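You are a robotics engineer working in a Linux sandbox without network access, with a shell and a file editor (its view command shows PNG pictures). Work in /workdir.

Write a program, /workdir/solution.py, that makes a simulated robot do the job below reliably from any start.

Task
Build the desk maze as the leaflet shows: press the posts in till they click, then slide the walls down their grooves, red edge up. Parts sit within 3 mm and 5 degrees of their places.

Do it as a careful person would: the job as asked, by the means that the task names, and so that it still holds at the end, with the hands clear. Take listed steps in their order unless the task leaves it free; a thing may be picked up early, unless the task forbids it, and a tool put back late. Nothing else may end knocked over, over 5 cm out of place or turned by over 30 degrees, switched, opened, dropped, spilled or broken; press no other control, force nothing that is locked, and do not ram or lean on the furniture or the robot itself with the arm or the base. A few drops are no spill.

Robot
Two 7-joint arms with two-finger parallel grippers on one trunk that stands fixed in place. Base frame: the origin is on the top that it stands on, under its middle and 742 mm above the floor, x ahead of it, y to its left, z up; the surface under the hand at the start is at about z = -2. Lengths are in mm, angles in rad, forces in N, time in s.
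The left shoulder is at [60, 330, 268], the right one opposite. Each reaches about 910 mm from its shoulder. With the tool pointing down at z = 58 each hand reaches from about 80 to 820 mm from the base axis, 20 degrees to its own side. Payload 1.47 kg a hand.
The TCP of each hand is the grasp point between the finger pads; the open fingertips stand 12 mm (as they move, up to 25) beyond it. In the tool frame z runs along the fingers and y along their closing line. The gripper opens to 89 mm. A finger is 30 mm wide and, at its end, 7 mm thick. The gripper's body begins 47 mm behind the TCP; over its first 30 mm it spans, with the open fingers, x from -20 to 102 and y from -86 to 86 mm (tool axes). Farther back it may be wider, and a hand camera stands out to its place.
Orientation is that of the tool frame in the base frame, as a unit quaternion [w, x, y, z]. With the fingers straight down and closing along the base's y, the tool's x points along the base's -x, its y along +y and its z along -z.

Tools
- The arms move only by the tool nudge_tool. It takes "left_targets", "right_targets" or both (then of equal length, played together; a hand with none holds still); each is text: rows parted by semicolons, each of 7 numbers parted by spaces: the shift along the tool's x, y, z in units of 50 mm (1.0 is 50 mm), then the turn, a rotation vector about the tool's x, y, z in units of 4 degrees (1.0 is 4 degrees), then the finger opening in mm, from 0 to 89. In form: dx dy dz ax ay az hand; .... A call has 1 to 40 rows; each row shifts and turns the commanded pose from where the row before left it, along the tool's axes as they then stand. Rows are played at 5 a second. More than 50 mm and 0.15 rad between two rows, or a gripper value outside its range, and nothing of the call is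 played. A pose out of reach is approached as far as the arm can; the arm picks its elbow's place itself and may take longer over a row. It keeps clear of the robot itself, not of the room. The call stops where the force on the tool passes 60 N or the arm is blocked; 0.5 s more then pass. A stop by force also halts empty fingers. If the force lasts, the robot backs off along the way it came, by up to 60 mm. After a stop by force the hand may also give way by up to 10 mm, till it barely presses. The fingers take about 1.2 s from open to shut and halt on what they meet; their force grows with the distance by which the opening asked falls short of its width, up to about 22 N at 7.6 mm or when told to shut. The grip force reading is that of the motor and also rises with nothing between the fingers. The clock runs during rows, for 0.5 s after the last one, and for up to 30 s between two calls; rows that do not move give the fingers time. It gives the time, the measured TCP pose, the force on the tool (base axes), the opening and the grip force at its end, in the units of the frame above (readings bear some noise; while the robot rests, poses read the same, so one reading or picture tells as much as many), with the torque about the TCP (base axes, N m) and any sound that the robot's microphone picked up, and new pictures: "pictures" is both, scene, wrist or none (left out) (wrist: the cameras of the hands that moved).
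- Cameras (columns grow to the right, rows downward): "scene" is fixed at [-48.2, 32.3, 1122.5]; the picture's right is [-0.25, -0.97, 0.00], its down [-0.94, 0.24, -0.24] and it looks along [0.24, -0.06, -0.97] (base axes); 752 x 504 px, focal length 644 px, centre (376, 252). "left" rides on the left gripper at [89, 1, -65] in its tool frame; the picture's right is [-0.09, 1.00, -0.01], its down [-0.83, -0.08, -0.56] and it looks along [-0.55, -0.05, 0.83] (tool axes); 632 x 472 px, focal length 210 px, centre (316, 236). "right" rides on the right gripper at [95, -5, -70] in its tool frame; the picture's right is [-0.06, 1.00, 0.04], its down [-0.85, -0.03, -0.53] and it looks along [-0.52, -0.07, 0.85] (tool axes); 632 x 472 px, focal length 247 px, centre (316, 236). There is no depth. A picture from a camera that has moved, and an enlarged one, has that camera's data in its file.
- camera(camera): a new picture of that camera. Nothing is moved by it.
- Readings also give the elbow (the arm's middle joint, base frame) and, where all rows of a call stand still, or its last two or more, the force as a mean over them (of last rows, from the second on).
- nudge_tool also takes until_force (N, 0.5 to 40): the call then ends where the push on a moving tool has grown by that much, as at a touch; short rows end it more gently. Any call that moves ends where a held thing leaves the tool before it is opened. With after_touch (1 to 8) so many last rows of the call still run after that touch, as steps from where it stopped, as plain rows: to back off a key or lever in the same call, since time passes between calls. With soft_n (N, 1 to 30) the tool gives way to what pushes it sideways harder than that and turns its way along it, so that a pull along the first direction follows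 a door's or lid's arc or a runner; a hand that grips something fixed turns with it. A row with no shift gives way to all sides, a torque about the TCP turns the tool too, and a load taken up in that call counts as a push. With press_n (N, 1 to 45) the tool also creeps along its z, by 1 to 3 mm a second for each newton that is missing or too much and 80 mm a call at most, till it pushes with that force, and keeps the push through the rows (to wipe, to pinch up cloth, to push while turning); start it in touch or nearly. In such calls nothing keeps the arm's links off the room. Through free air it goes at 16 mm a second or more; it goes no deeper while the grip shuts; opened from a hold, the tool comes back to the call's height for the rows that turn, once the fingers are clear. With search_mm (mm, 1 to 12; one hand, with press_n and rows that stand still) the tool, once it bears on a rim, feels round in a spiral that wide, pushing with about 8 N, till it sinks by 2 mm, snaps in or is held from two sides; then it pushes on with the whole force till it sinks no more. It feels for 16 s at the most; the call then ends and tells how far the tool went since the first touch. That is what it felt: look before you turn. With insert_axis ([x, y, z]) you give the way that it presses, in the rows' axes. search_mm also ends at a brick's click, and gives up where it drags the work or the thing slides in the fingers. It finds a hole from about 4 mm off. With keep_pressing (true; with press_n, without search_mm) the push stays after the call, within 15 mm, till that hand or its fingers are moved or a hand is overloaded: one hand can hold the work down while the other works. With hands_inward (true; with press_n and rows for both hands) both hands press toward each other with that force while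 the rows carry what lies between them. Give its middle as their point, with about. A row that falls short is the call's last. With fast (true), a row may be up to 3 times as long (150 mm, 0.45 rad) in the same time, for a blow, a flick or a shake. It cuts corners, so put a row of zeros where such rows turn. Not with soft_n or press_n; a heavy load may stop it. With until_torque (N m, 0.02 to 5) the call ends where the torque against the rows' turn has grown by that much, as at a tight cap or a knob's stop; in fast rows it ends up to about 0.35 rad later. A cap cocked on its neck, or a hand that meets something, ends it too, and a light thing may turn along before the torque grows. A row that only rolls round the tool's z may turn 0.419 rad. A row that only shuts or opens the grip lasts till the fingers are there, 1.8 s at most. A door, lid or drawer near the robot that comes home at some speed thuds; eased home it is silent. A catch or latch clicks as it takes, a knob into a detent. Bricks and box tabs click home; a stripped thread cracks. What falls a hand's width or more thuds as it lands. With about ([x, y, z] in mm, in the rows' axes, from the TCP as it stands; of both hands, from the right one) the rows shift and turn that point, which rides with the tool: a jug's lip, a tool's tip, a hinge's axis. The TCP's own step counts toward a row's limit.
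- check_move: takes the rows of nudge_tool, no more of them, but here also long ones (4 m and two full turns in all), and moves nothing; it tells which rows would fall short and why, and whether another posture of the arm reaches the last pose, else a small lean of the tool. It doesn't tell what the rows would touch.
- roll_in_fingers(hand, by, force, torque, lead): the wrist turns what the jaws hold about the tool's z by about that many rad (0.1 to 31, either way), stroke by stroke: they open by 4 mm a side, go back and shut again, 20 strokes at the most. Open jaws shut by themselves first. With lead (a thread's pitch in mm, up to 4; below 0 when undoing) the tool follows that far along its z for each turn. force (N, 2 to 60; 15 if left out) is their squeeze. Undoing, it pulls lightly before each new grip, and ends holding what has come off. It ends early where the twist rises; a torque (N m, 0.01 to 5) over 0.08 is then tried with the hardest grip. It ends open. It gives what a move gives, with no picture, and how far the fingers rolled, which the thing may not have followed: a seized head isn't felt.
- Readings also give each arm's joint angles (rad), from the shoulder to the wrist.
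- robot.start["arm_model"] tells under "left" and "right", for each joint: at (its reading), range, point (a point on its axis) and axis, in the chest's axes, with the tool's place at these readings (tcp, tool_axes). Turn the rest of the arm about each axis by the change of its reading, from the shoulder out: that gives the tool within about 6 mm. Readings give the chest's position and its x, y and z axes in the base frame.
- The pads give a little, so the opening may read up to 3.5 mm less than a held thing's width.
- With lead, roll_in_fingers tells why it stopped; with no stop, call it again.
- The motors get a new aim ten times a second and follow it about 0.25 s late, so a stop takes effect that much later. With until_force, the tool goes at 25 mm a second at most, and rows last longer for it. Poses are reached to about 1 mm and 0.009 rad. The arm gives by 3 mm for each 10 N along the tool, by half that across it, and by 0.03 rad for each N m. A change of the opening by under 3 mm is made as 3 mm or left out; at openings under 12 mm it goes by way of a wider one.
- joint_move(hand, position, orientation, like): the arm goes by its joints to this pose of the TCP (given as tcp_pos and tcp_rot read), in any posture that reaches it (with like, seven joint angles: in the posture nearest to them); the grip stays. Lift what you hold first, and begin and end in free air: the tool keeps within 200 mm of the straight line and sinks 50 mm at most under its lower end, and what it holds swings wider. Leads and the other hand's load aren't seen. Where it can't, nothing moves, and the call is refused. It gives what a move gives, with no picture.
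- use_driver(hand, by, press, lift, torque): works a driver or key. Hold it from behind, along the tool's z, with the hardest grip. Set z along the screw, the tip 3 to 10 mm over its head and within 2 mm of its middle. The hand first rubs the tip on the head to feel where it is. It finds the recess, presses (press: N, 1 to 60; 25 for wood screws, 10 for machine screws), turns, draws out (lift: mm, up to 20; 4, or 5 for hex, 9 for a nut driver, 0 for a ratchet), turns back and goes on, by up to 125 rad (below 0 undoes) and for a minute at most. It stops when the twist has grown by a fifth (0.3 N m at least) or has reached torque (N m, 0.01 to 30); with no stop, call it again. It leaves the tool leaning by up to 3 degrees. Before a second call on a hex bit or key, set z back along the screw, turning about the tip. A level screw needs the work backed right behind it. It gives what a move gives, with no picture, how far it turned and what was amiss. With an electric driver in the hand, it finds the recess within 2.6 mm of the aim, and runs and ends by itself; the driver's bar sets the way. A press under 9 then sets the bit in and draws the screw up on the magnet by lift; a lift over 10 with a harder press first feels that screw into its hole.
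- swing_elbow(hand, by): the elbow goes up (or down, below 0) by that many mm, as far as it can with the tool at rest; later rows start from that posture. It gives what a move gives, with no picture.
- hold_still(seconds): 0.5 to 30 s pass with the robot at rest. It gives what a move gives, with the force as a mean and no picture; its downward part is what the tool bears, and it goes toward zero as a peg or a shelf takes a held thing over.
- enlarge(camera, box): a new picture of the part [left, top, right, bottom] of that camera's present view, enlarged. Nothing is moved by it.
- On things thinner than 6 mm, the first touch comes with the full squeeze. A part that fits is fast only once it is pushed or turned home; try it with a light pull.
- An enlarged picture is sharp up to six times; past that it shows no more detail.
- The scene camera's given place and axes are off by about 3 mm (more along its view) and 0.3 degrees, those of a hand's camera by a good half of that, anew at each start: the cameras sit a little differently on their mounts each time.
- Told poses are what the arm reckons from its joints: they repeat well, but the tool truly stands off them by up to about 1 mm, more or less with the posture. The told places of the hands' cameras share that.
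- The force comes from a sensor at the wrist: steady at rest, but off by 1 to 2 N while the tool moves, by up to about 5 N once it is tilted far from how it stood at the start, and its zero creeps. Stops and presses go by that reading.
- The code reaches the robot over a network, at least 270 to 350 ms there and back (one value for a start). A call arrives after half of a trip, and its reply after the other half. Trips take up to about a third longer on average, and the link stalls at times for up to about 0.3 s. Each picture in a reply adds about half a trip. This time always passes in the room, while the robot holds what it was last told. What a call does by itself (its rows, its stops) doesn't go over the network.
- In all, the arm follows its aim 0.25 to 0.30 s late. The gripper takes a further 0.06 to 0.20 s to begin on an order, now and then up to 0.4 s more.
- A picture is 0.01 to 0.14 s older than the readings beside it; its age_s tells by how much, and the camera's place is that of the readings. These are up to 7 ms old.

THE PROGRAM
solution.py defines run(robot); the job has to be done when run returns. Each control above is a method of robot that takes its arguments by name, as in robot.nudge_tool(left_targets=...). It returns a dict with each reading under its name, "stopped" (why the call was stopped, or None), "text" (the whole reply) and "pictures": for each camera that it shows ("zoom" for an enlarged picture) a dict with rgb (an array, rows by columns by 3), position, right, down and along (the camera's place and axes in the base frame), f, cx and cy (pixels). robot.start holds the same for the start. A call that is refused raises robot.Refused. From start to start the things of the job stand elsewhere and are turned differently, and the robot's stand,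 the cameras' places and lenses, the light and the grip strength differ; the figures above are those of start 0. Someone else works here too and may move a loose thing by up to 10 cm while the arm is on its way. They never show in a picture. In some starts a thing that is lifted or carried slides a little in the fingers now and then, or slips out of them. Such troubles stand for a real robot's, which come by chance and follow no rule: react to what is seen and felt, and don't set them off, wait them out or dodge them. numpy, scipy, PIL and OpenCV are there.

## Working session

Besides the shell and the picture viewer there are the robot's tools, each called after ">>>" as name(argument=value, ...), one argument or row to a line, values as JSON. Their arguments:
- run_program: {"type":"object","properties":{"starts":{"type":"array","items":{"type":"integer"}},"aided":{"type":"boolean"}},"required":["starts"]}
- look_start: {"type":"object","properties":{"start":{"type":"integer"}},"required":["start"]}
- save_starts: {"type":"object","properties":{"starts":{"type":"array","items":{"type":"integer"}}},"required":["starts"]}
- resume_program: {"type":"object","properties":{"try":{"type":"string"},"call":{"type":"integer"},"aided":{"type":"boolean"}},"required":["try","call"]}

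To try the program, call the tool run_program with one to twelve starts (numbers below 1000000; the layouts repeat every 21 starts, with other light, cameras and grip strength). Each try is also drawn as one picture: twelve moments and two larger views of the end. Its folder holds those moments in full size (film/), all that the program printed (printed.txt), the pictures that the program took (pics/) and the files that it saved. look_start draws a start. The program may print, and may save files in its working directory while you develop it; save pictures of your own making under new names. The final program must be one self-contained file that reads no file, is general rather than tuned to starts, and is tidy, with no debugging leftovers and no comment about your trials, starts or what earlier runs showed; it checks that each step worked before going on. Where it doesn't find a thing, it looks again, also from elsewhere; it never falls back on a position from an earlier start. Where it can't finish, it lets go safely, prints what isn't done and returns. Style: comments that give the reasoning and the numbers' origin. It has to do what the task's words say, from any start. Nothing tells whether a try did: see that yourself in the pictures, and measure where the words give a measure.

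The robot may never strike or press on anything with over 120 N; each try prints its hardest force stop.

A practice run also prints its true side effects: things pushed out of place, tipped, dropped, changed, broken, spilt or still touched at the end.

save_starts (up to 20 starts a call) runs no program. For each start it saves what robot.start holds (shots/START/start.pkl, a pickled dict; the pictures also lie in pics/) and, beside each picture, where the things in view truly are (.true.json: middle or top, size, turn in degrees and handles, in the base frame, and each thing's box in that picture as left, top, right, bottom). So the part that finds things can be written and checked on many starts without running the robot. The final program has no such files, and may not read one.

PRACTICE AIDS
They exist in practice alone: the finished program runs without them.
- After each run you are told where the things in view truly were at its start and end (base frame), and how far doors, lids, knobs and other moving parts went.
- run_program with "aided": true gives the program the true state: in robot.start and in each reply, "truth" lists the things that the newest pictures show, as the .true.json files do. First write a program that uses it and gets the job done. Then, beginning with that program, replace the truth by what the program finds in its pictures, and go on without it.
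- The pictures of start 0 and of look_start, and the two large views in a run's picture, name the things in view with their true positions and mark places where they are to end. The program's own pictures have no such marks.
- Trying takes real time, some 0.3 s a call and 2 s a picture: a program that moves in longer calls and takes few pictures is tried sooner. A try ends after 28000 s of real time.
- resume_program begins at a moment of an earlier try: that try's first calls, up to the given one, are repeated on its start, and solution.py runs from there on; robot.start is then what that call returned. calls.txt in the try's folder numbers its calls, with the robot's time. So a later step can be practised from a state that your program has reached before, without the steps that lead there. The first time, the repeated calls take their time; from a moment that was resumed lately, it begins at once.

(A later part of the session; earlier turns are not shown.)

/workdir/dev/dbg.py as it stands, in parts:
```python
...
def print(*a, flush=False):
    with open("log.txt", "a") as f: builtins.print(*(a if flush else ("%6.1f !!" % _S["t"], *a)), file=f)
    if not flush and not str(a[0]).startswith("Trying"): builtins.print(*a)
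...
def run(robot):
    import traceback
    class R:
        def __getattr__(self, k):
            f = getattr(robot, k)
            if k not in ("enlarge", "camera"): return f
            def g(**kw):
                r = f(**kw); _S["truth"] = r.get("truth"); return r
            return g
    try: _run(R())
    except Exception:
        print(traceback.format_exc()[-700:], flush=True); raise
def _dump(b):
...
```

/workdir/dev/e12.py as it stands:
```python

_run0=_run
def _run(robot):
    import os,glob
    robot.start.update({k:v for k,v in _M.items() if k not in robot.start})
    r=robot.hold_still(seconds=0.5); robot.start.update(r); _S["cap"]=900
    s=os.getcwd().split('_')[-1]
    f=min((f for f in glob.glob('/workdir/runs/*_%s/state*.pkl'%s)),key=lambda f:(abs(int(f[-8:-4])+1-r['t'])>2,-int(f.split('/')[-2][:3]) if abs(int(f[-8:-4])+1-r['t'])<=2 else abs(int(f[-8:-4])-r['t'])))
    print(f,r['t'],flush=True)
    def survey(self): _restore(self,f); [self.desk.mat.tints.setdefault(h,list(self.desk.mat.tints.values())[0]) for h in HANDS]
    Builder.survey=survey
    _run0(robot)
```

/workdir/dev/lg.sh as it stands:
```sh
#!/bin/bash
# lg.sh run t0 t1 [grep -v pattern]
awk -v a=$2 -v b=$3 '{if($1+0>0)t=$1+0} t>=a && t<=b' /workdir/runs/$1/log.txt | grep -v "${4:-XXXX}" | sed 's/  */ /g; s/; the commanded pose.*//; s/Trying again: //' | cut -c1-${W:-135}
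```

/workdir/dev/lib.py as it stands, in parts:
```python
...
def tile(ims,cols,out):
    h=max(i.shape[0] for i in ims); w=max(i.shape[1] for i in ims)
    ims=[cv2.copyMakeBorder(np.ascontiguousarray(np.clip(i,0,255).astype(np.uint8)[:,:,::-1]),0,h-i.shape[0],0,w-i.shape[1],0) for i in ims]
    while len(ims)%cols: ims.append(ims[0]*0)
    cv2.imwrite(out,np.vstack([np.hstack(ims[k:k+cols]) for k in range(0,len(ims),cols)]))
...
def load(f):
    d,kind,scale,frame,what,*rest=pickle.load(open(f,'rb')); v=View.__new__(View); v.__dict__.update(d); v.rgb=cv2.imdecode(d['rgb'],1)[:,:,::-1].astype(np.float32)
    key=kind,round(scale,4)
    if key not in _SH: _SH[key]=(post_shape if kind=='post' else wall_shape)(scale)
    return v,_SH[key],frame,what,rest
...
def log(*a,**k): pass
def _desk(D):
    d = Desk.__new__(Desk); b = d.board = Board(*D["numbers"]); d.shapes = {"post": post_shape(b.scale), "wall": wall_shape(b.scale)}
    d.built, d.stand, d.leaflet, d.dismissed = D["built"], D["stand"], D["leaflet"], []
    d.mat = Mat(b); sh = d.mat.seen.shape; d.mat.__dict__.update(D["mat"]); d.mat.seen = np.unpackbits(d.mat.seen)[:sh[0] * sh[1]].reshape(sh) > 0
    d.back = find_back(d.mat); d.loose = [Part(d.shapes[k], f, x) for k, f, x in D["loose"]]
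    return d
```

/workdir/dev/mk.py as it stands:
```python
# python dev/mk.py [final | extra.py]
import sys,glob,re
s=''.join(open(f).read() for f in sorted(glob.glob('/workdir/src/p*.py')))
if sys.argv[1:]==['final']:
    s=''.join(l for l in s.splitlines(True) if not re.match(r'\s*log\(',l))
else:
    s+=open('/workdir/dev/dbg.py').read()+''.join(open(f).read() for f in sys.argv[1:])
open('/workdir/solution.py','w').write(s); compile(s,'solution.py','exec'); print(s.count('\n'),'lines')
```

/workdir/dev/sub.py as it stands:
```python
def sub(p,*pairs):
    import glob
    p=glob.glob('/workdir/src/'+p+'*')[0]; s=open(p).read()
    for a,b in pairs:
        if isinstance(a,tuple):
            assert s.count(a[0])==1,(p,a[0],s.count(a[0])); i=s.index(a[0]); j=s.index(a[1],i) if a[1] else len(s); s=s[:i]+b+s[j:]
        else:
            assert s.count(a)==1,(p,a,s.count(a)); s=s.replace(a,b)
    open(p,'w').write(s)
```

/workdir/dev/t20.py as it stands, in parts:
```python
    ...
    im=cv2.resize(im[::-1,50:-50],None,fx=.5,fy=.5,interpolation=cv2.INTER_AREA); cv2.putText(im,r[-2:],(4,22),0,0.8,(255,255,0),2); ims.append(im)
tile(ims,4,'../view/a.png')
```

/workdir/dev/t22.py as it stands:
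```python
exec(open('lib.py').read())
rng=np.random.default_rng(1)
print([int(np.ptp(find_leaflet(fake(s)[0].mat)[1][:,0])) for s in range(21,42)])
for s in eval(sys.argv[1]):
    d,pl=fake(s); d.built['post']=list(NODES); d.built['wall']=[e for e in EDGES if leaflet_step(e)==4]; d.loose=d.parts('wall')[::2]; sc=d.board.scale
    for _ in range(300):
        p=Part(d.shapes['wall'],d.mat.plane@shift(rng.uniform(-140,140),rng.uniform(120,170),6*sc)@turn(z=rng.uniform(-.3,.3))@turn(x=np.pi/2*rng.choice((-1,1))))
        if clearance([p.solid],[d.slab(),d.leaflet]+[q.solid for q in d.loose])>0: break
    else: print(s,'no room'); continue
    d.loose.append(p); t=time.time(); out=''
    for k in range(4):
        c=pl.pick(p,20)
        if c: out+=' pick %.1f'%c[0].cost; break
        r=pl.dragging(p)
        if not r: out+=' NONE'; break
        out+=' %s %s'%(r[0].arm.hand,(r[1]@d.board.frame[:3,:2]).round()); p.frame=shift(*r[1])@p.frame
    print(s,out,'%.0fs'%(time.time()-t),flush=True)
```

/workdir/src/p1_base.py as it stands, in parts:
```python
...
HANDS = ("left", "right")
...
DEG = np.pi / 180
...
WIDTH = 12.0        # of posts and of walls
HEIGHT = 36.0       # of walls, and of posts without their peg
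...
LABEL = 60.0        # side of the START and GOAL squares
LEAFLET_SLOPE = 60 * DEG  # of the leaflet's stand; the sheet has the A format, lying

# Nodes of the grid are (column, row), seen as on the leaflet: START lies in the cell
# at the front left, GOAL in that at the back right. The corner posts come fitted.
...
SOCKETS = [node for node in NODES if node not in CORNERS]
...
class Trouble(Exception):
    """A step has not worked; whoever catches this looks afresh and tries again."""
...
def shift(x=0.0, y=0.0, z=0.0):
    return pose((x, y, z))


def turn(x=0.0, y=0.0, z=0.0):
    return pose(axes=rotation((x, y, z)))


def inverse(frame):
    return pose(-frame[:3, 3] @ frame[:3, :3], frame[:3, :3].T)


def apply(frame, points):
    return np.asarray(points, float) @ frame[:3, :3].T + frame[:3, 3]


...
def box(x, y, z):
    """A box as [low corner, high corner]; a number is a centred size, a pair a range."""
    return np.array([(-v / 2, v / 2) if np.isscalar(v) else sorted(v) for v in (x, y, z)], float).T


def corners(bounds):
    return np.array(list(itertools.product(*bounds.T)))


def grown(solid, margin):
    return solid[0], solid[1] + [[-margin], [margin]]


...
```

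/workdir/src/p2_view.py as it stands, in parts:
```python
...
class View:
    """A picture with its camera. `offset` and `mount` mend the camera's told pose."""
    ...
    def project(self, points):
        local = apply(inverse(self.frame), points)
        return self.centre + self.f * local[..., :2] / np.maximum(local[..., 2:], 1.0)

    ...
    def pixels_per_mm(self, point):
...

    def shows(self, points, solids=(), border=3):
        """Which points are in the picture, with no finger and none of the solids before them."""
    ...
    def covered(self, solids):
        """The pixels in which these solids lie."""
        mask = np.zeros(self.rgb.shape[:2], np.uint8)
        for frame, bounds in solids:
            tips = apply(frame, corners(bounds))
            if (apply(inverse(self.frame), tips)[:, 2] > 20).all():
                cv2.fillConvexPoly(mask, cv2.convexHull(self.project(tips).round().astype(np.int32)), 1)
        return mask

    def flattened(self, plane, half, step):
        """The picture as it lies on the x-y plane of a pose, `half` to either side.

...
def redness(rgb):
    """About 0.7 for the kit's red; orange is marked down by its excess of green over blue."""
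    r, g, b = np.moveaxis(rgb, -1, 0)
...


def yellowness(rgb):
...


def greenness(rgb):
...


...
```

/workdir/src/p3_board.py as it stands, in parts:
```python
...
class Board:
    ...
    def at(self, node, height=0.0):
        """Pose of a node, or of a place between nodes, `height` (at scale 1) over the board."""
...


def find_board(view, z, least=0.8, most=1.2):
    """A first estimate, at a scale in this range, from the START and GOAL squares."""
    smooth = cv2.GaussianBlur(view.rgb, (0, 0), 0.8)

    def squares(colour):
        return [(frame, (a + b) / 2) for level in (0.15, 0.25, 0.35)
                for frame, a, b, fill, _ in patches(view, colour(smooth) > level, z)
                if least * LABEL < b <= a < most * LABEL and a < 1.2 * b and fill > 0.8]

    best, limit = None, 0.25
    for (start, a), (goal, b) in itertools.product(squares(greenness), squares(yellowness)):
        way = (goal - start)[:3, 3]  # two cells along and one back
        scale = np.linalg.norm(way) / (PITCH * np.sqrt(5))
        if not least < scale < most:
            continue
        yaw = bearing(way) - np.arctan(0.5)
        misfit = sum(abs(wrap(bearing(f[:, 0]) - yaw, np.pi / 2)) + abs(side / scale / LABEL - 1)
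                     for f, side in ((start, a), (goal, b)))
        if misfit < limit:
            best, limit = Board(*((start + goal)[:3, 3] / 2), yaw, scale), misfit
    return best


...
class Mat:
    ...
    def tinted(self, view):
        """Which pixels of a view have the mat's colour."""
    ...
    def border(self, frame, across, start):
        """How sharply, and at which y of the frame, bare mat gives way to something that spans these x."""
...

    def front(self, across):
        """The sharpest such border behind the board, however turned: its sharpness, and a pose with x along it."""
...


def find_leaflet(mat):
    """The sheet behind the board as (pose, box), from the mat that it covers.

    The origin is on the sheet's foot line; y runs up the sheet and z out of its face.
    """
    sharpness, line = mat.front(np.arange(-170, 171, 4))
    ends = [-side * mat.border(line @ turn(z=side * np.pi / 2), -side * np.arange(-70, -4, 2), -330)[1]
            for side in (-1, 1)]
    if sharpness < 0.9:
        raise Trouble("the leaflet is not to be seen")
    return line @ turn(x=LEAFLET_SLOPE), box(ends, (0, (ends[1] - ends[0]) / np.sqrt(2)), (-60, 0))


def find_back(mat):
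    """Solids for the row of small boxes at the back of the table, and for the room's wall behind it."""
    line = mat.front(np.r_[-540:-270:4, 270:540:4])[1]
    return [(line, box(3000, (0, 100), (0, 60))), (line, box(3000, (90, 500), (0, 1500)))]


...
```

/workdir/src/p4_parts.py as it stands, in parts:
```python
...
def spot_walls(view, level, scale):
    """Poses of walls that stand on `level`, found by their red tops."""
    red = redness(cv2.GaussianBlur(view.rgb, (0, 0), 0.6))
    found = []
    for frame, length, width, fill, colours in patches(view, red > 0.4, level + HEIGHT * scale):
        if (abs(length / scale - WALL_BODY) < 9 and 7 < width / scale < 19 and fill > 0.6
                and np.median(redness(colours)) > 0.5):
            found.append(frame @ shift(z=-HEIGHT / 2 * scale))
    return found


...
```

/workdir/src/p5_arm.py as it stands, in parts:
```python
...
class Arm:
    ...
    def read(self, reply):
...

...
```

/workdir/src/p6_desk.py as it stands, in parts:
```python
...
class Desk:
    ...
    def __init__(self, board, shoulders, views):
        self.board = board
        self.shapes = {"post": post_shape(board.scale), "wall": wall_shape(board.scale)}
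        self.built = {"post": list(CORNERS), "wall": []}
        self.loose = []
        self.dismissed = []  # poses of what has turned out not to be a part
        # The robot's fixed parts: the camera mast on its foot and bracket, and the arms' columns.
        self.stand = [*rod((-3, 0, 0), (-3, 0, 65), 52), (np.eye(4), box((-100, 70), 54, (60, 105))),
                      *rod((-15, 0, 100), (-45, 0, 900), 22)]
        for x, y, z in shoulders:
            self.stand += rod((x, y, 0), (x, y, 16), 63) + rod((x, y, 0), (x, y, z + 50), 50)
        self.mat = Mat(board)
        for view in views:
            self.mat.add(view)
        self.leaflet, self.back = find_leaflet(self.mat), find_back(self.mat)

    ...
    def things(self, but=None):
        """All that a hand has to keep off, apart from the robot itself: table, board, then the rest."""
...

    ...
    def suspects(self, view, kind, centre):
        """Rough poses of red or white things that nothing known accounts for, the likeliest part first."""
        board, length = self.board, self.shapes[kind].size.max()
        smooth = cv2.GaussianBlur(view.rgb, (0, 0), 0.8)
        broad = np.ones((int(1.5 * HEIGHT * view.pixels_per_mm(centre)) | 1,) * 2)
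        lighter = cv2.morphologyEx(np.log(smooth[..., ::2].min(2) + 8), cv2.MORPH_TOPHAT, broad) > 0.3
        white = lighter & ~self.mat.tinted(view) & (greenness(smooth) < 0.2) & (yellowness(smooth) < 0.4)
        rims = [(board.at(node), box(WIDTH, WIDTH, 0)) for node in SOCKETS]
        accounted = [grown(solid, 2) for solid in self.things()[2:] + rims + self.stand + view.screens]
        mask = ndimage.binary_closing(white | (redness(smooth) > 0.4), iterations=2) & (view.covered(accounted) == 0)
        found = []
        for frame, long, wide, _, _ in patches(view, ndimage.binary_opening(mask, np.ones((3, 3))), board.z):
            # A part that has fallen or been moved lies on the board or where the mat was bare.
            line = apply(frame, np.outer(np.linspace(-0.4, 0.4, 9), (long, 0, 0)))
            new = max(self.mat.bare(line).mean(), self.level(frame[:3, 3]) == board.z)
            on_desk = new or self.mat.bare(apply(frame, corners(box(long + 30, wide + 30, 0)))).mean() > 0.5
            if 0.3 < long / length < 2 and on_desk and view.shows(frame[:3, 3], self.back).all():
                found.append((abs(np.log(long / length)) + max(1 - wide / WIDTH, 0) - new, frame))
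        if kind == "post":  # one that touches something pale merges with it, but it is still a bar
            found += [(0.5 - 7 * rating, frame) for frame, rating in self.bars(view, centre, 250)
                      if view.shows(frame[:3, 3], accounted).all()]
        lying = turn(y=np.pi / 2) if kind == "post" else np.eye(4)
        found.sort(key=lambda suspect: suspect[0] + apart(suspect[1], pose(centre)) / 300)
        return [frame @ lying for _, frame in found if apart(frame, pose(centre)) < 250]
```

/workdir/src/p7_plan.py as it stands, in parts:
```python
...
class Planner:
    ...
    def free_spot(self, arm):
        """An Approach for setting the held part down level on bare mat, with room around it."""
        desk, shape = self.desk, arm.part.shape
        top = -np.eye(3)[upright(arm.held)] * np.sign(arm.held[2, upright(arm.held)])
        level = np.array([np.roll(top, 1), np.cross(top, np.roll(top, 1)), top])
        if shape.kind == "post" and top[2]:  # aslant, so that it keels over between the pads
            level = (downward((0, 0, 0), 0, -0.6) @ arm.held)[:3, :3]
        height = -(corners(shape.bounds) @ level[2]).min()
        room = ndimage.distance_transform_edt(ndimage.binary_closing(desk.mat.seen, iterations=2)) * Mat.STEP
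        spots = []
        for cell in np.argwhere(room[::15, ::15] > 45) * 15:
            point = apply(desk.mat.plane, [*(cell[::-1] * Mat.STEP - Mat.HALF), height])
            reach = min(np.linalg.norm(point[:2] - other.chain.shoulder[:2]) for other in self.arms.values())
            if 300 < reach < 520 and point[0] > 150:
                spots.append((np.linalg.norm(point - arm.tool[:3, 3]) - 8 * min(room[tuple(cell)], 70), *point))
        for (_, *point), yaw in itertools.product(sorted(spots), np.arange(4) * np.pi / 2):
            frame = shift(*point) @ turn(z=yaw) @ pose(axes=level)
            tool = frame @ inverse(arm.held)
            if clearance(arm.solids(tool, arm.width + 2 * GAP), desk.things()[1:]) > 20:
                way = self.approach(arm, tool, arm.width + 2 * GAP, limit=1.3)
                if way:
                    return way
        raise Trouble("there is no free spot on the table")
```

```bash
cd /workdir/dev; W=130 ./lg.sh 026_start55 0 9999 "inspect\|tops\|near\|settled\|sits\|take " | grep -v "examine.* 0\.[0-4][0-9] d" | sed 's/ (\[.*)//' | head -70
```

```text
/workdir/runs/025_start55/state1470.pkl 1471.2
1478.3 search wall [295.9 -177.0 -8.11] 3 0 d001
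1495.3 search wall [308.7 -37.6 -8.11] 3 0 d005
1512.9 search wall [461.5 -232.4 -8.11] 3 0 d009
1512.9 examine wall [374.4 -223.4 42.9] [-19.5 -18.4 33.9] [-0.49 -0.87 0.08] 0.59 d011
1512.9 fetch wall [374.4 -223.4 42.9] right 2.80 (False,0,0.00,0.00,-38,6.00) 0 [0.23 -0.36 -0.00 2.70 0.00 0.80 1.88] 
1525.4 !! there is no wall where one was seen
1533.0 search wall [374.4 -223.4 -8.11] 3 0 d013
1544.0 search wall [295.9 -177.0 -8.11] 3 0 d016
1564.2 search wall [308.7 -37.6 -8.11] 3 1 d021
1564.2 fetch wall [535.6 119.7 11.2] left 2.20 (False,1,-0.14,0.00,20,6.00) 0 [0.45 0.14 -0.00 2.21 -0.09 0.67 -2.66] 
1581.4 examine wall [535.8 122.0 11.3] [-0.78 0.84 0.05] [0.00 0.00 1.00] 0.80 d023
1581.4 !! there is no wall where one was seen
1594.2 search wall [295.9 -177.0 -8.11] 3 0 d024
1594.2 examine wall [413.8 -221.7 28.5] [-32.9 15.4 19.4] [0.00 0.00 1.00] 0.94 d026
1604.6 search wall [308.7 -37.6 -8.11] 3 0 d027
1604.6 examine wall [396.3 -220.0 28.4] [1.93 14.8 19.4] [0.00 0.00 -1.00] 0.60 d029
1620.1 !! there is no wall where one was seen
1629.0 search wall [396.3 -220.0 -8.11] 3 0 d031
1639.2 search wall [295.9 -177.0 -8.11] 3 0 d034
1646.2 search wall [308.7 -37.6 -8.11] 3 0 d036
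1646.2 examine wall [455.3 -187.5 20.3] [-9.39 0.93 11.2] [-0.02 -0.98 0.20] 0.51 d038
1662.2 search wall [461.5 -232.4 -8.11] 3 0 d040
1675.1 search wall [481.7 -13.3 -8.11] 3 0 d044
1675.1 examine wall [536.4 120.4 11.2] [-4.15 -1.62 2.10] [-0.00 0.00 1.00] 0.96 d045
1680.8 search wall [351.8 -443.2 -8.11] 3 0 d046
1680.8 examine wall [128.6 -362.9 19.6] [-8.47 -18.0 10.6] [-0.28 -0.94 0.20] 0.59 d050
1680.8 fetch wall [128.6 -362.9 19.6] right 8.91 (False,0,-0.61,0.00,-38,6.00) 0 [-1.19 -0.66 0.00 2.91 0.17 1.48 0.22] 
1704.4 !! there is no wall where one was seen
1710.0 search wall [128.6 -362.9 -8.11] 3 0 d052
1716.9 search wall [295.9 -177.0 -8.11] 3 0 d054
1730.2 search wall [308.7 -37.6 -8.11] 3 0 d057
1738.8 search wall [461.5 -232.4 -8.11] 3 0 () d059
1742.8 search wall [481.7 -13.3 -8.11] 3 0 d060
1756.7 search wall [351.8 -443.2 -8.11] 3 0 d063
1756.7 examine wall [275.2 -482.7 28.0] [-12.2 0.06 18.9] [0.60 0.80 -0.04] 0.52 d065
1776.6 search wall [412.2 214.0 -8.11] 3 0 d067
1776.6 examine wall [284.5 48.6 -1.65] [-13.5 -15.4 -10.7] [0.00 -1.00 0.00] 0.51 d069
1796.8 search wall [155.4 -395.1 -8.11] 3 0 d072
1796.8 examine wall [11.1 -380.0 8.99] [14.1 -2.46 -0.09] [-0.21 0.96 0.17] 0.59 d075
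1796.8 fetch wall [11.1 -380.0 8.99] right 10.40 (False,0,-0.61,0.42,38,6.00) 0 [-2.74 -0.60 -0.00 2.87 0.03 1.48 0.04] 
1820.2 !! there is no wall where one was seen
1825.6 search wall [11.1 -380.0 -8.11] 3 0 d078
1836.7 search wall [295.9 -177.0 -8.11] 3 0 d081
1850.1 search wall [308.7 -37.6 -8.11] 3 0 () d084
1855.1 search wall [461.5 -232.4 -8.11] 3 0 () d085
1859.1 search wall [481.7 -13.3 -8.11] 3 0 d086
1867.5 search wall [351.8 -443.2 -8.11] 3 0 d088
1867.5 examine wall [521.9 -300.6 14.7] [-1.93 12.0 5.66] [0.24 0.84 0.48] 0.53 d091
1888.2 search wall [412.2 214.0 -8.11] 3 0 d092
1901.5 search wall [155.4 -395.1 -8.11] 3 0 d095
1917.1 search wall [210.3 202.4 -8.11] 3 0 d099
1917.1 examine wall [134.2 300.1 31.0] [12.4 -5.05 21.9] [-0.56 -0.70 0.44] 0.56 d100
1930.5 search wall [91.3 -218.5 -8.11] 3 0 d102
1930.5 examine wall [-18.6 -330.8 28.6] [17.9 10.2 19.5] [0.60 0.77 0.22] 0.55 d104
1930.5 examine wall [98.4 -284.9 -1.67] [-22.3 -5.95 -10.7] [-0.00 -1.00 -0.00] 0.52 d105
1947.0 search wall [115.1 40.4 -8.11] 3 0 d106
1959.0 search wall [396.0 -618.0 -8.11] 3 0 d108
1984.5 search wall [487.5 377.8 -8.11] 3 0 d113
1994.7 search wall [137.1 -594.2 -8.11] 3 0 d114
2012.4 search wall [228.6 401.6 -8.11] 3 0 d118
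2012.4 examine wall [121.5 349.9 19.5] [-13.3 29.1 10.4] [-0.46 -0.88 0.09] 0.50 d119
2012.4 !! no wall is to be found
2024.5 search wall [295.9 -177.0 -8.11] 3 0 d121
2024.5 examine wall [126.6 -310.9 9.32] [-12.4 -10.3 0.24] [-0.08 -0.98 0.19] 0.50 d123
2039.2 search wall [308.7 -37.6 -8.11] 3 0 d125
2039.2 examine wall [409.6 -243.7 15.5] [15.8 -13.4 6.45] [0.00 1.00 -0.00] 0.53 d127
2056.3 search wall [461.5 -232.4 -8.11] 3 0 d129
2063.6 search wall [481.7 -13.3 -8.11] 3 1 d131
2063.6 fetch wall [532.2 119.4 11.2] left 1.46 (False,1,0.00,0.00,20,6.00) 0 [0.43 0.21 0.00 2.07 0.00 0.86 -2.75] 
```

```bash
cd /workdir/dev; cat > t23.py <<'EOF'
exec(open('lib.py').read())
ims=[]
for n in sys.argv[2:]:
    v,sh,fr,what,rest=load(f'../runs/{sys.argv[1]}/d{n}.pkl'); d=_desk(rest[0]); im=np.ascontiguousarray(v.rgb.copy())
    for s in [d.leaflet]:
        c=cv2.findContours(v.covered([s]),0,1)[0]; cv2.drawContours(im,c,-1,(0,255,255),1)
    for k,f in enumerate(d.suspects(v,sh.kind,fr[:3,3])):
        cv2.putText(im,str(k),tuple(v.project(f[:3,3]).astype(int)+(-5,5)),0,0.6,(0,0,255),2)
    cv2.putText(im,n,(4,22),0,0.8,(255,255,0),2); ims.append(cv2.resize(im,None,fx=.75,fy=.75,interpolation=cv2.INTER_AREA))
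tile(ims,3,'../view/a.png')
EOF
python t23.py 026_start55 001 009 040 044 059 085; W=130 ./lg.sh 026_start55 0 1700 | grep -A2 "d009\|d040\|d001" | grep exam
```

```text
1478.3 examine wall [478.4 -199.0 -1.62] [28.0 20.9 -10.7] [0.00 1.00 -0.01] 0.49 d002
1478.3 examine wall [312.4 -18.6 37.2] [-19.0 -15.7 28.1] [0.48 -0.88 0.00] 0.30 d003
1512.9 examine wall [450.7 -223.7 44.0] [-11.8 15.7 35.0] [0.45 0.07 -0.89] 0.32 d010
1512.9 examine wall [374.4 -223.4 42.9] [-19.5 -18.4 33.9] [-0.49 -0.87 0.08] 0.59 d011
1662.2 examine wall [379.5 -35.3 40.5] [31.2 -17.8 31.4] [-0.19 -0.63 -0.75] 0.24 d041
1662.2 examine wall [366.2 -234.3 48.3] [49.8 -28.8 39.2] [-0.48 -0.41 -0.77] 0.26 d042
```

View /workdir/view/a.png

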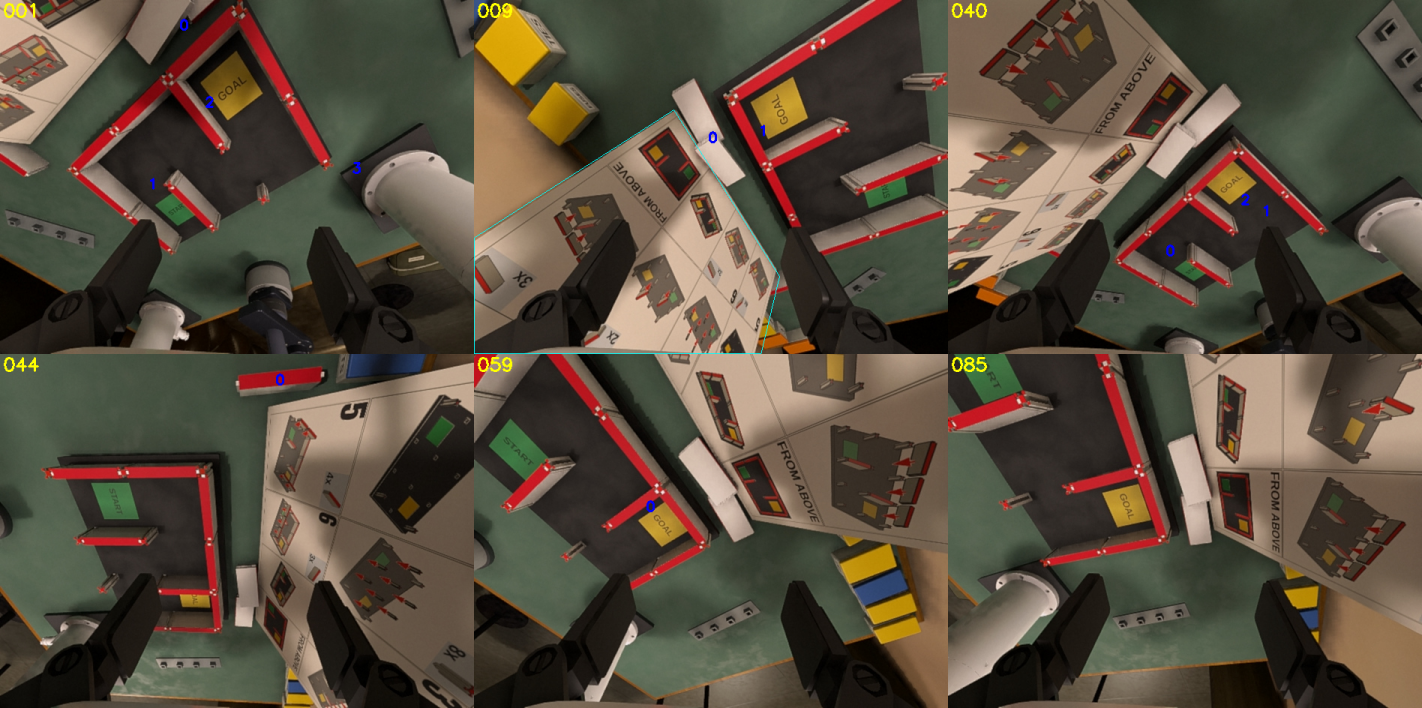

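```bash
cd /workdir/dev; cat > ed.py <<'EOF'
from sub import sub
sub('p2',
('''            tips = apply(frame, corners(bounds))
            if (apply(inverse(self.frame), tips)[:, 2] > 20).all():
                cv2.fillConvexPoly(mask, cv2.convexHull(self.project(tips).round().astype(np.int32)), 1)
''','''            tips = apply(frame, corners(bounds))
            depths = apply(inverse(self.frame), tips)[:, 2] - 20  # what is nearer than 20 mm is cut off
            ahead = [a + (b - a) * p / (p - min(q, 0))
                     for (a, p), (b, q) in itertools.product(zip(tips, depths), repeat=2) if p > 0]
            if ahead:
                cv2.fillConvexPoly(mask, cv2.convexHull(self.project(ahead).round().astype(np.int32)), 1)
'''))
sub('p3',
(('def find_leaflet','def find_back'),'''def find_leaflet(mat, views):
    """The sheet behind the board as (pose, box), from the mat that it covers.

    The origin is on the sheet's foot line; y runs up the sheet and z out of its face.
    """
    sharpness, line = mat.front(np.arange(-170, 171, 4))
    if sharpness < 0.9:
        raise Trouble("the leaflet is not to be seen")
    sheet, ends = line @ turn(x=LEAFLET_SLOPE), []
    for side in (-1, 1):
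        end = -side * (30 + mat.border(line @ turn(z=side * np.pi / 2), -side * np.arange(-70, -4, 2), -330)[1])
        # What stands close beside the sheet hides mat too. Its true side is a step in colour all the way up.
        strip, steps = sheet @ shift(end, 110), np.zeros(113)
        for view in views:
            if view.shows(apply(strip, corners(box(80, 120, 0)))).all() and apply(inverse(strip), view.eye)[2] > 100:
                logs = cv2.blur(np.log(view.flattened(strip, (60, 100), 1.0)[0] + 8), (7, 1))
                steps += np.median(np.abs(logs[:, 8:] - logs[:, :-8]).sum(2), 0)
        ends.append(end + (steps.argmax() - 56 if steps.any() else 30 * side))
    return sheet, box(ends, (0, (ends[1] - ends[0]) / np.sqrt(2)), (-60, 0))


'''))
sub('p6',('find_leaflet(self.mat)','find_leaflet(self.mat, views)'),
(('''        smooth = cv2.GaussianBlur(view.rgb, (0, 0), 0.8)''','''        found = []
        for frame, long'''),'''        rims = [(board.at(node), box(WIDTH, WIDTH, 0)) for node in SOCKETS]
        accounted = [grown(solid, 2) for solid in self.things()[2:] + rims + self.stand + view.screens]
        smooth = cv2.GaussianBlur(view.rgb, (0, 0), 0.8) * (view.covered(accounted) == 0)[..., None]
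        broad = np.ones((int(1.7 * HEIGHT * view.pixels_per_mm(centre)) | 1,) * 2)
        lighter = cv2.morphologyEx(np.log(smooth[..., ::2].min(2) + 8), cv2.MORPH_TOPHAT, broad) > 0.3
        white = lighter & ~self.mat.tinted(view) & (greenness(smooth) < 0.2) & (yellowness(smooth) < 0.4)
        mask = ndimage.binary_closing(white | (redness(smooth) > 0.4), iterations=2)
'''.replace('''        smooth = cv2.GaussianBlur(view.rgb, (0, 0), 0.8) * (view.covered(accounted) == 0)[..., None]
''','''        smooth, unknown = cv2.GaussianBlur(view.rgb, (0, 0), 0.8), view.covered(accounted) == 0
''').replace('''        lighter = cv2.morphologyEx(np.log(smooth[..., ::2].min(2) + 8), cv2.MORPH_TOPHAT, broad) > 0.3
''','''        light = np.log(smooth[..., ::2].min(2) + 8)
        ground = cv2.erode(np.where(unknown, light, np.median(light)), broad)
        lighter = light - cv2.dilate(ground, broad) > 0.3
''').replace('iterations=2)','iterations=2) & unknown')),
('''            if 0.3 < long / length < 2 and on_desk and view.shows(frame[:3, 3], self.back).all():
                found.append((abs(np.log(long / length)) + max(1 - wide / WIDTH, 0) - new, frame))
''','''            if 0.3 < long / length < 2.5 and on_desk:
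                doubt = abs(np.log(long / length)) + max(1 - wide / WIDTH, 0) - new
                # In a long blob, a part may make up either end.
                found += [(doubt, frame @ shift(k * (long - length) / 2)) for k in (0, -1, 1)[:1 + 2 * (long > 1.3 * length)]]
'''.replace('''                found += [(doubt, frame @ shift(k * (long - length) / 2)) for k in (0, -1, 1)[:1 + 2 * (long > 1.3 * length)]]
''','''                for end in (-1, 1) if long > 1.4 * length else (0,):
                    found.append((doubt, frame @ shift(end * (long - length) / 2)))
''')))
EOF
python ed.py; sed -i 's/^print(\[int(np.ptp.*//' t22.py; cat > t24.py <<'EOF'
exec(open('lib.py').read())
ims=[]
for r in sorted(glob.glob('../runs/02[35]_*')):
    f=sorted(glob.glob(r+'/state*.pkl'))
    if not f: continue
    D=pickle.load(open(f[0],'rb')); d=_desk(D); V=[]
    for p in [p for p in sorted(glob.glob(r+'/pics/*.png')) if p[:-4].endswith(HANDS)][:16]:
        j=json.load(open(p[:-4]+'.json')); j['rgb']=cv2.imread(p)[:,:,::-1]; v=View(j,*D['arms'][p[:-4].split('_')[-1]]); V.append(v)
    L=find_leaflet(d.mat,V); print(r[-2:],len(V),d.leaflet[1][:,0],L[1][:,0],np.ptp(L[1][:,0]))
    v=max(V,key=lambda v:v.shows(apply(L[0],corners(L[1]))).sum()-abs(apply(inverse(L[0]),v.eye)[0])/1e3)
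    im,_=v.flattened(L[0]@shift(0,150),(310,180),1.8); im=np.ascontiguousarray(im)
    cv2.rectangle(im,*[tuple(((L[1][k,:2]+(310,30))/1.8).astype(int).tolist()) for k in (0,1)],(0,255,255),1); ims.append(im[::-1])
tile(ims,4,'../view/b.png')
EOF
python t24.py; python t23.py 026_start55 001 009 040 044 059 085; python -c "
import cv2,numpy as np
a,b=[cv2.imread('../view/%s.png'%k) for k in 'ab']; a=cv2.resize(a,None,fx=.7,fy=.7,interpolation=3); b=cv2.resize(b,(a.shape[1],b.shape[0]*a.shape[1]//b.shape[1]),interpolation=3); cv2.imwrite('../view/a.png',np.vstack([a,b]))"
```

```text
47 16 [-222.  222.] [-221.  227.] 448.0
49 16 [-222.  188.] [-218.  189.] 407.0
50 16 [-212.  208.] [-215.  211.] 426.0
64 16 [-226.  224.] [-226.  228.] 454.0
67 16 [-214.  194.] [-215.  197.] 412.0
72 16 [-206.  206.] [-204.  203.] 407.0
49 16 [-222.  186.] [-218.  187.] 405.0
52 16 [-218.  216.] [-216.  219.] 435.0
53 16 [-194.  216.] [-192.  216.] 408.0
54 16 [-168.  236.] [-164.  234.] 398.0
55 16 [-258.  180.] [-229.  180.] 409.0
72 16 [-206.  206.] [-204.  203.] 407.0
```

View /workdir/view/a.png

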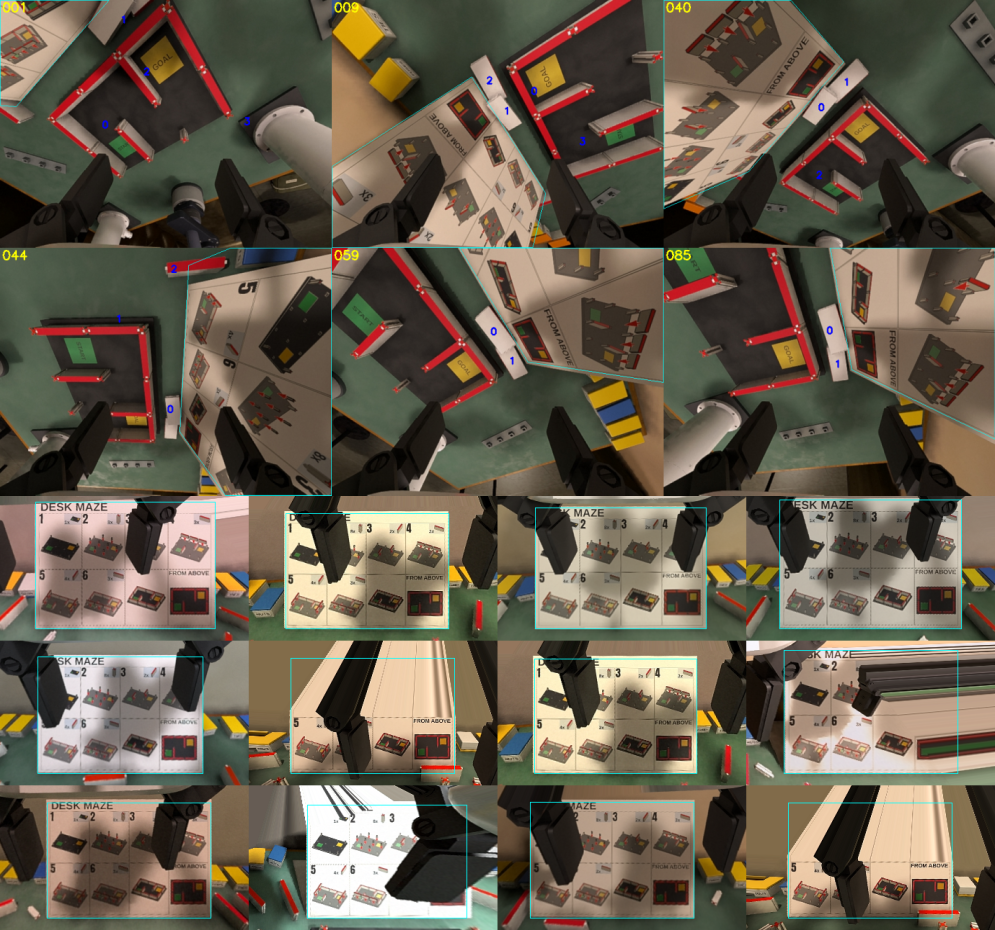

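```bash
cd /workdir/dev; cat > ed.py <<'EOF'
from sub import sub
sub('p3',('box(ends, (0, (ends[1] - ends[0]) / np.sqrt(2)), (-60, 0))','box(ends, (0, LEAFLET_HEIGHT), (-60, 0))'))
sub('p1',('''LEAFLET_SLOPE = 60 * DEG  # of the leaflet's stand; the sheet has the A format, lying
''','''LEAFLET_SLOPE = 60 * DEG  # of the leaflet's stand
LEAFLET_HEIGHT = 325.0    # an A3 sheet on its side, and a tenth to spare
'''))
import pickle
f='../runs/025_start55/state1470.pkl'; D=pickle.load(open(f,'rb')); D['leaflet'][1][0,0]=-229; D['leaflet'][1][1,1]=325; pickle.dump(D,open(f,'wb'))
s=open('dbg.py').read().replace('''    except Exception:
''','''    except RuntimeError as e: print(e)
    except Exception:
'''); open('dbg.py','w').write(s)
EOF
python ed.py; python mk.py model.py e12.py; cat > ll.sh <<'EOF'
#!/bin/bash
W=${W:-125} ./lg.sh $1 ${2:-0} ${3:-99999} "inspect\|tops\|near\|settled\|sits\|take \|lowered \[\|felt\|socket\|pressed" | grep -v "examine.* 0\.[0-4][0-9] \(true.*\)\?d" | sed 's/ (\[.*)//; s/true \[.*\] d/d/; s/) \([0-9]\) \[.*/) \1/' | head -${4:-60}
EOF
chmod +x ll.sh
```

```text
2135 lines
```

>>> resume_program(
  try="025_start55",
  call=770,
)

```text
start 55: the program ran to its end; ended at 1957 s after 223 calls; force stops 0; side effects: none; picture: runs/027_start55/film.png
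truly, at the start (base frame, mm): short wall middle [121.0, -46.0, 11.0], turned 2.0 degrees; short wall middle [205.0, -348.0, 11.0], turned -100.0 degrees; short wall middle [166.0, 93.0, 11.0], turned -75.0 degrees; short wall middle [298.0, -352.0, 11.0], turned 176.0 degrees; short wall middle [79.0, 228.0, 11.0], turned -140.0 degrees; short wall middle [322.0, -406.0, 11.0], turned -157.0 degrees; short wall middle [484.0, -6.0, 11.0], turned 80.0 degrees; short wall middle [81.0, -205.0, 11.0], turned 89.0 degrees; short wall middle [366.0, 152.0, 11.0], turned 151.0 degrees; short wall middle [132.0, -148.0, 11.0], turned 86.0 degrees; short wall middle [536.0, 122.0, 11.0], turned -2.0 degrees; short wall middle [451.0, -489.0, 11.0], turned -4.0 degrees; grooved post middle [327.0, 118.0, -2.0], turned 24.0 degrees; grooved post middle [442.0, 103.0, -2.0], turned -52.0 degrees; grooved post middle [339.0, 338.0, -2.0], turned 44.0 degrees; grooved post middle [280.0, 239.0, -2.0], turned -136.0 degrees
truly, at the end (base frame, mm): short wall middle [413.0, -220.0, 28.0], turned -95.0 degrees; short wall middle [384.0, 41.0, 28.0], turned -5.0 degrees; short wall middle [366.0, -165.0, 28.0], turned -5.0 degrees; short wall middle [273.0, -52.0, 28.0], turned 175.0 degrees; short wall middle [254.0, -257.0, 28.0], turned -5.0 degrees; short wall middle [432.0, -15.0, 28.0], turned -95.0 degrees; short wall middle [282.0, 50.0, 28.0], turned 174.0 degrees; short wall middle [356.0, -267.0, 28.0], turned -5.0 degrees; short wall middle [422.0, -117.0, 28.0], turned 85.0 degrees; short wall middle [218.0, -98.0, 28.0], turned 84.0 degrees; short wall middle [208.0, -201.0, 28.0], turned 84.0 degrees; short wall middle [227.0, 4.0, 28.0], turned -96.0 degrees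; grooved post middle [324.0, -57.0, 24.0], turned 175.0 degrees; grooved post middle [427.0, -66.0, 24.0], turned 175.0 degrees; grooved post middle [334.0, 46.0, 24.0], turned 175.0 degrees; grooved post middle [306.0, -262.0, 24.0], turned 175.0 degrees
A wall has slipped out of the right hand.
A wall has slipped out of the left hand.
The maze is built.
```

```bash
cd /workdir/dev; ./ll.sh 027_start55
```

```text
/workdir/runs/025_start55/state1470.pkl 1471.2
1478.3 search wall [295.9 -177.0 -8.11] 3 0 d001
1496.4 search wall [308.7 -37.6 -8.11] 3 0 d005
1496.4 examine wall [480.5 -199.5 -1.64] [18.1 -30.4 -10.7] [-0.00 1.00 -0.00] 0.57 d007
1511.7 search wall [461.5 -232.4 -8.11] 3 0 d008
1511.7 examine wall [473.2 -201.5 9.74] [7.15 -0.21 0.66] [-0.15 0.99 -0.02] 0.76 d009
1511.7 examine wall [459.8 -276.9 -1.55] [1.95 0.71 -10.6] [-0.00 -1.00 -0.01] 0.90 d010
1511.7 fetch wall [459.8 -276.9 -1.55] right 8.30 (False,0,-0.44,0.00,-38,3.00) 0
1534.8 examine wall [458.9 -276.5 -1.51] [-0.87 0.38 0.05] [-0.00 -1.00 -0.00] 0.85 d013
1549.8 gripped 0.14 38.40 38.67 [0.01 -0.08 0.68] 
1556.5 SLID wall [-3.21 -0.67 1.60] [-0.02 -0.03 -0.09] 0.83 d015
1565.1 taken 13.10 [0.39 0.32 0.52] [0.06 0.01 -0.25] 
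1591.2 BUILT wall ((0,0),(1,0)) 
1602.9 examine wall [467.0 -179.7 -1.58] [-6.27 21.7 -11.3] [0.00 1.00 -0.01] 0.81 d018
1602.9 drag [467.0 -179.7 -1.58] [-12.4 -134.4 0.00] right 
1626.4 dragged [-5.30 -66.9 -0.47] [-0.60 0.50 3.80] 
1634.6 dragged [-11.8 -134.9 -0.57] [-0.40 0.40 4.00] 
1640.0 examine wall [454.6 -316.1 1.39] [-0.57 -1.78 2.97] [-0.00 1.00 0.00] 0.77 d019
1640.0 fetch wall [454.6 -316.1 1.39] right 3.59 (False,0,0.00,0.00,-38,6.00) 0
1655.3 examine wall [454.6 -314.7 2.58] [0.03 1.34 1.19] [0.01 1.00 0.01] 0.93 d020
1673.5 gripped -0.32 38.80 38.67 [0.34 0.36 0.43] 
1675.6 .. [449.6, -351.4, 132.1] stopped in row 6 (right hand): the held thing left the tool
1675.6 !! stopped in row 6 (right hand): the held thing left the tool
1677.3 !! A wall has slipped out of the right hand.
1683.8 search wall [448.2 -352.3 -8.11] 2 0 d021
1683.8 examine wall [439.7 -327.5 -1.48] [1.42 -0.65 -10.6] [-0.00 1.00 0.00] 0.83 d022
1683.8 examine wall [410.8 -235.6 28.4] [13.6 -12.6 19.3] [-0.00 0.01 1.00] 0.63 d023
1683.8 examine wall [326.1 -479.3 3.13] [-0.38 -4.84 -5.95] [0.01 -0.88 0.47] 0.51 d024
1683.8 examine wall [257.5 -468.0 12.9] [10.0 5.37 3.79] [-0.05 0.83 -0.55] 0.52 d025
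1683.8 fetch wall [439.7 -327.5 -1.48] right 3.56 (False,0,0.00,0.00,-38,6.00) 0
1699.3 examine wall [439.8 -326.8 3.33] [0.14 0.79 4.81] [0.02 1.00 0.00] 0.84 d026
1715.2 gripped 0.17 38.40 38.67 [-0.42 0.33 0.71] 
1726.5 SLID wall [1.74 -0.79 4.87] [-0.01 -1.65 0.05] 0.91 d028
1735.5 taken 12.70 [0.07 -0.49 0.53] [-0.06 0.05 -0.41] 
1745.6 SLID wall [2.30 -0.17 -2.36] [-0.05 0.33 -0.00] 0.82 d030
1761.2 BUILT wall ((1,0),(2,0)) 
1770.7 search wall [295.9 -177.0 -8.11] 1 0 d032
1778.3 search wall [308.7 -37.6 -8.11] 1 0 d034
1778.3 examine wall [423.3 -118.9 28.4] [25.3 1.57 19.3] [-0.00 -0.00 1.00] 0.81 d036
1787.6 search wall [461.5 -232.4 -8.11] 1 0 d037
1794.6 search wall [481.7 -13.3 -8.11] 1 1 () d039
1794.6 fetch wall [532.2 119.6 11.2] left 1.45 (False,1,0.00,0.00,20,6.00) 0
1805.0 examine wall [535.5 121.2 11.2] [-1.01 0.04 0.02] [0.00 0.00 1.00] 0.73 d040
1817.1 gripped 0.36 12.70 12.89 [0.15 0.47 1.00] 
1820.0 .. [512.9, 121.3, 136.8] stopped in row 1 (left hand): the held thing left the tool
1820.0 !! stopped in row 1 (left hand): the held thing left the tool
1821.7 !! A wall has slipped out of the left hand.
1832.5 search wall [512.3 122.5 -8.11] 1 0 d041
1832.5 examine wall [527.5 144.8 -1.59] [1.01 -0.50 -10.7] [0.01 -1.00 0.00] 0.74 d042
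1832.5 examine wall [304.7 56.3 34.5] [30.7 -8.72 25.4] [-0.50 -0.59 0.63] 0.55 d043
1832.5 examine wall [395.1 37.6 15.5] [24.2 -18.8 6.45] [0.00 -1.00 -0.00] 0.62 d044
1832.5 fetch wall [527.5 144.8 -1.59] left 3.81 (False,0,0.00,0.00,-38,6.00) 0
1852.0 examine wall [527.7 145.0 -1.48] [0.17 0.13 0.11] [0.01 -1.00 0.00] 0.87 d045
1865.5 gripped 0.14 38.80 38.67 [0.49 -0.06 0.28] 
1883.2 taken 12.70 [0.22 0.23 -0.11] [0.11 0.11 0.16] 
1886.5 set down [395.6 146.1 37.7] 
1900.9 fetch wall [385.9 146.1 11.2] left 0.75 (False,0,0.00,0.00,0,6.00) 0
1911.5 examine wall [385.8 145.0 11.3] [-0.19 -0.65 0.03] [-0.00 -0.00 1.00] 0.85 d047
1924.0 gripped -0.49 12.70 12.89 [0.60 0.06 -0.45] 
1949.2 BUILT wall ((2,0),(3,0)) 
```

```bash
cd /workdir/dev; rm -rf ../src_bak3; cp -r ../src ../src_bak3; python mk.py; df -h /workdir | tail -1
```

```text
2121 lines
/dev/vda        252G  9.0G   73G  11% /
```

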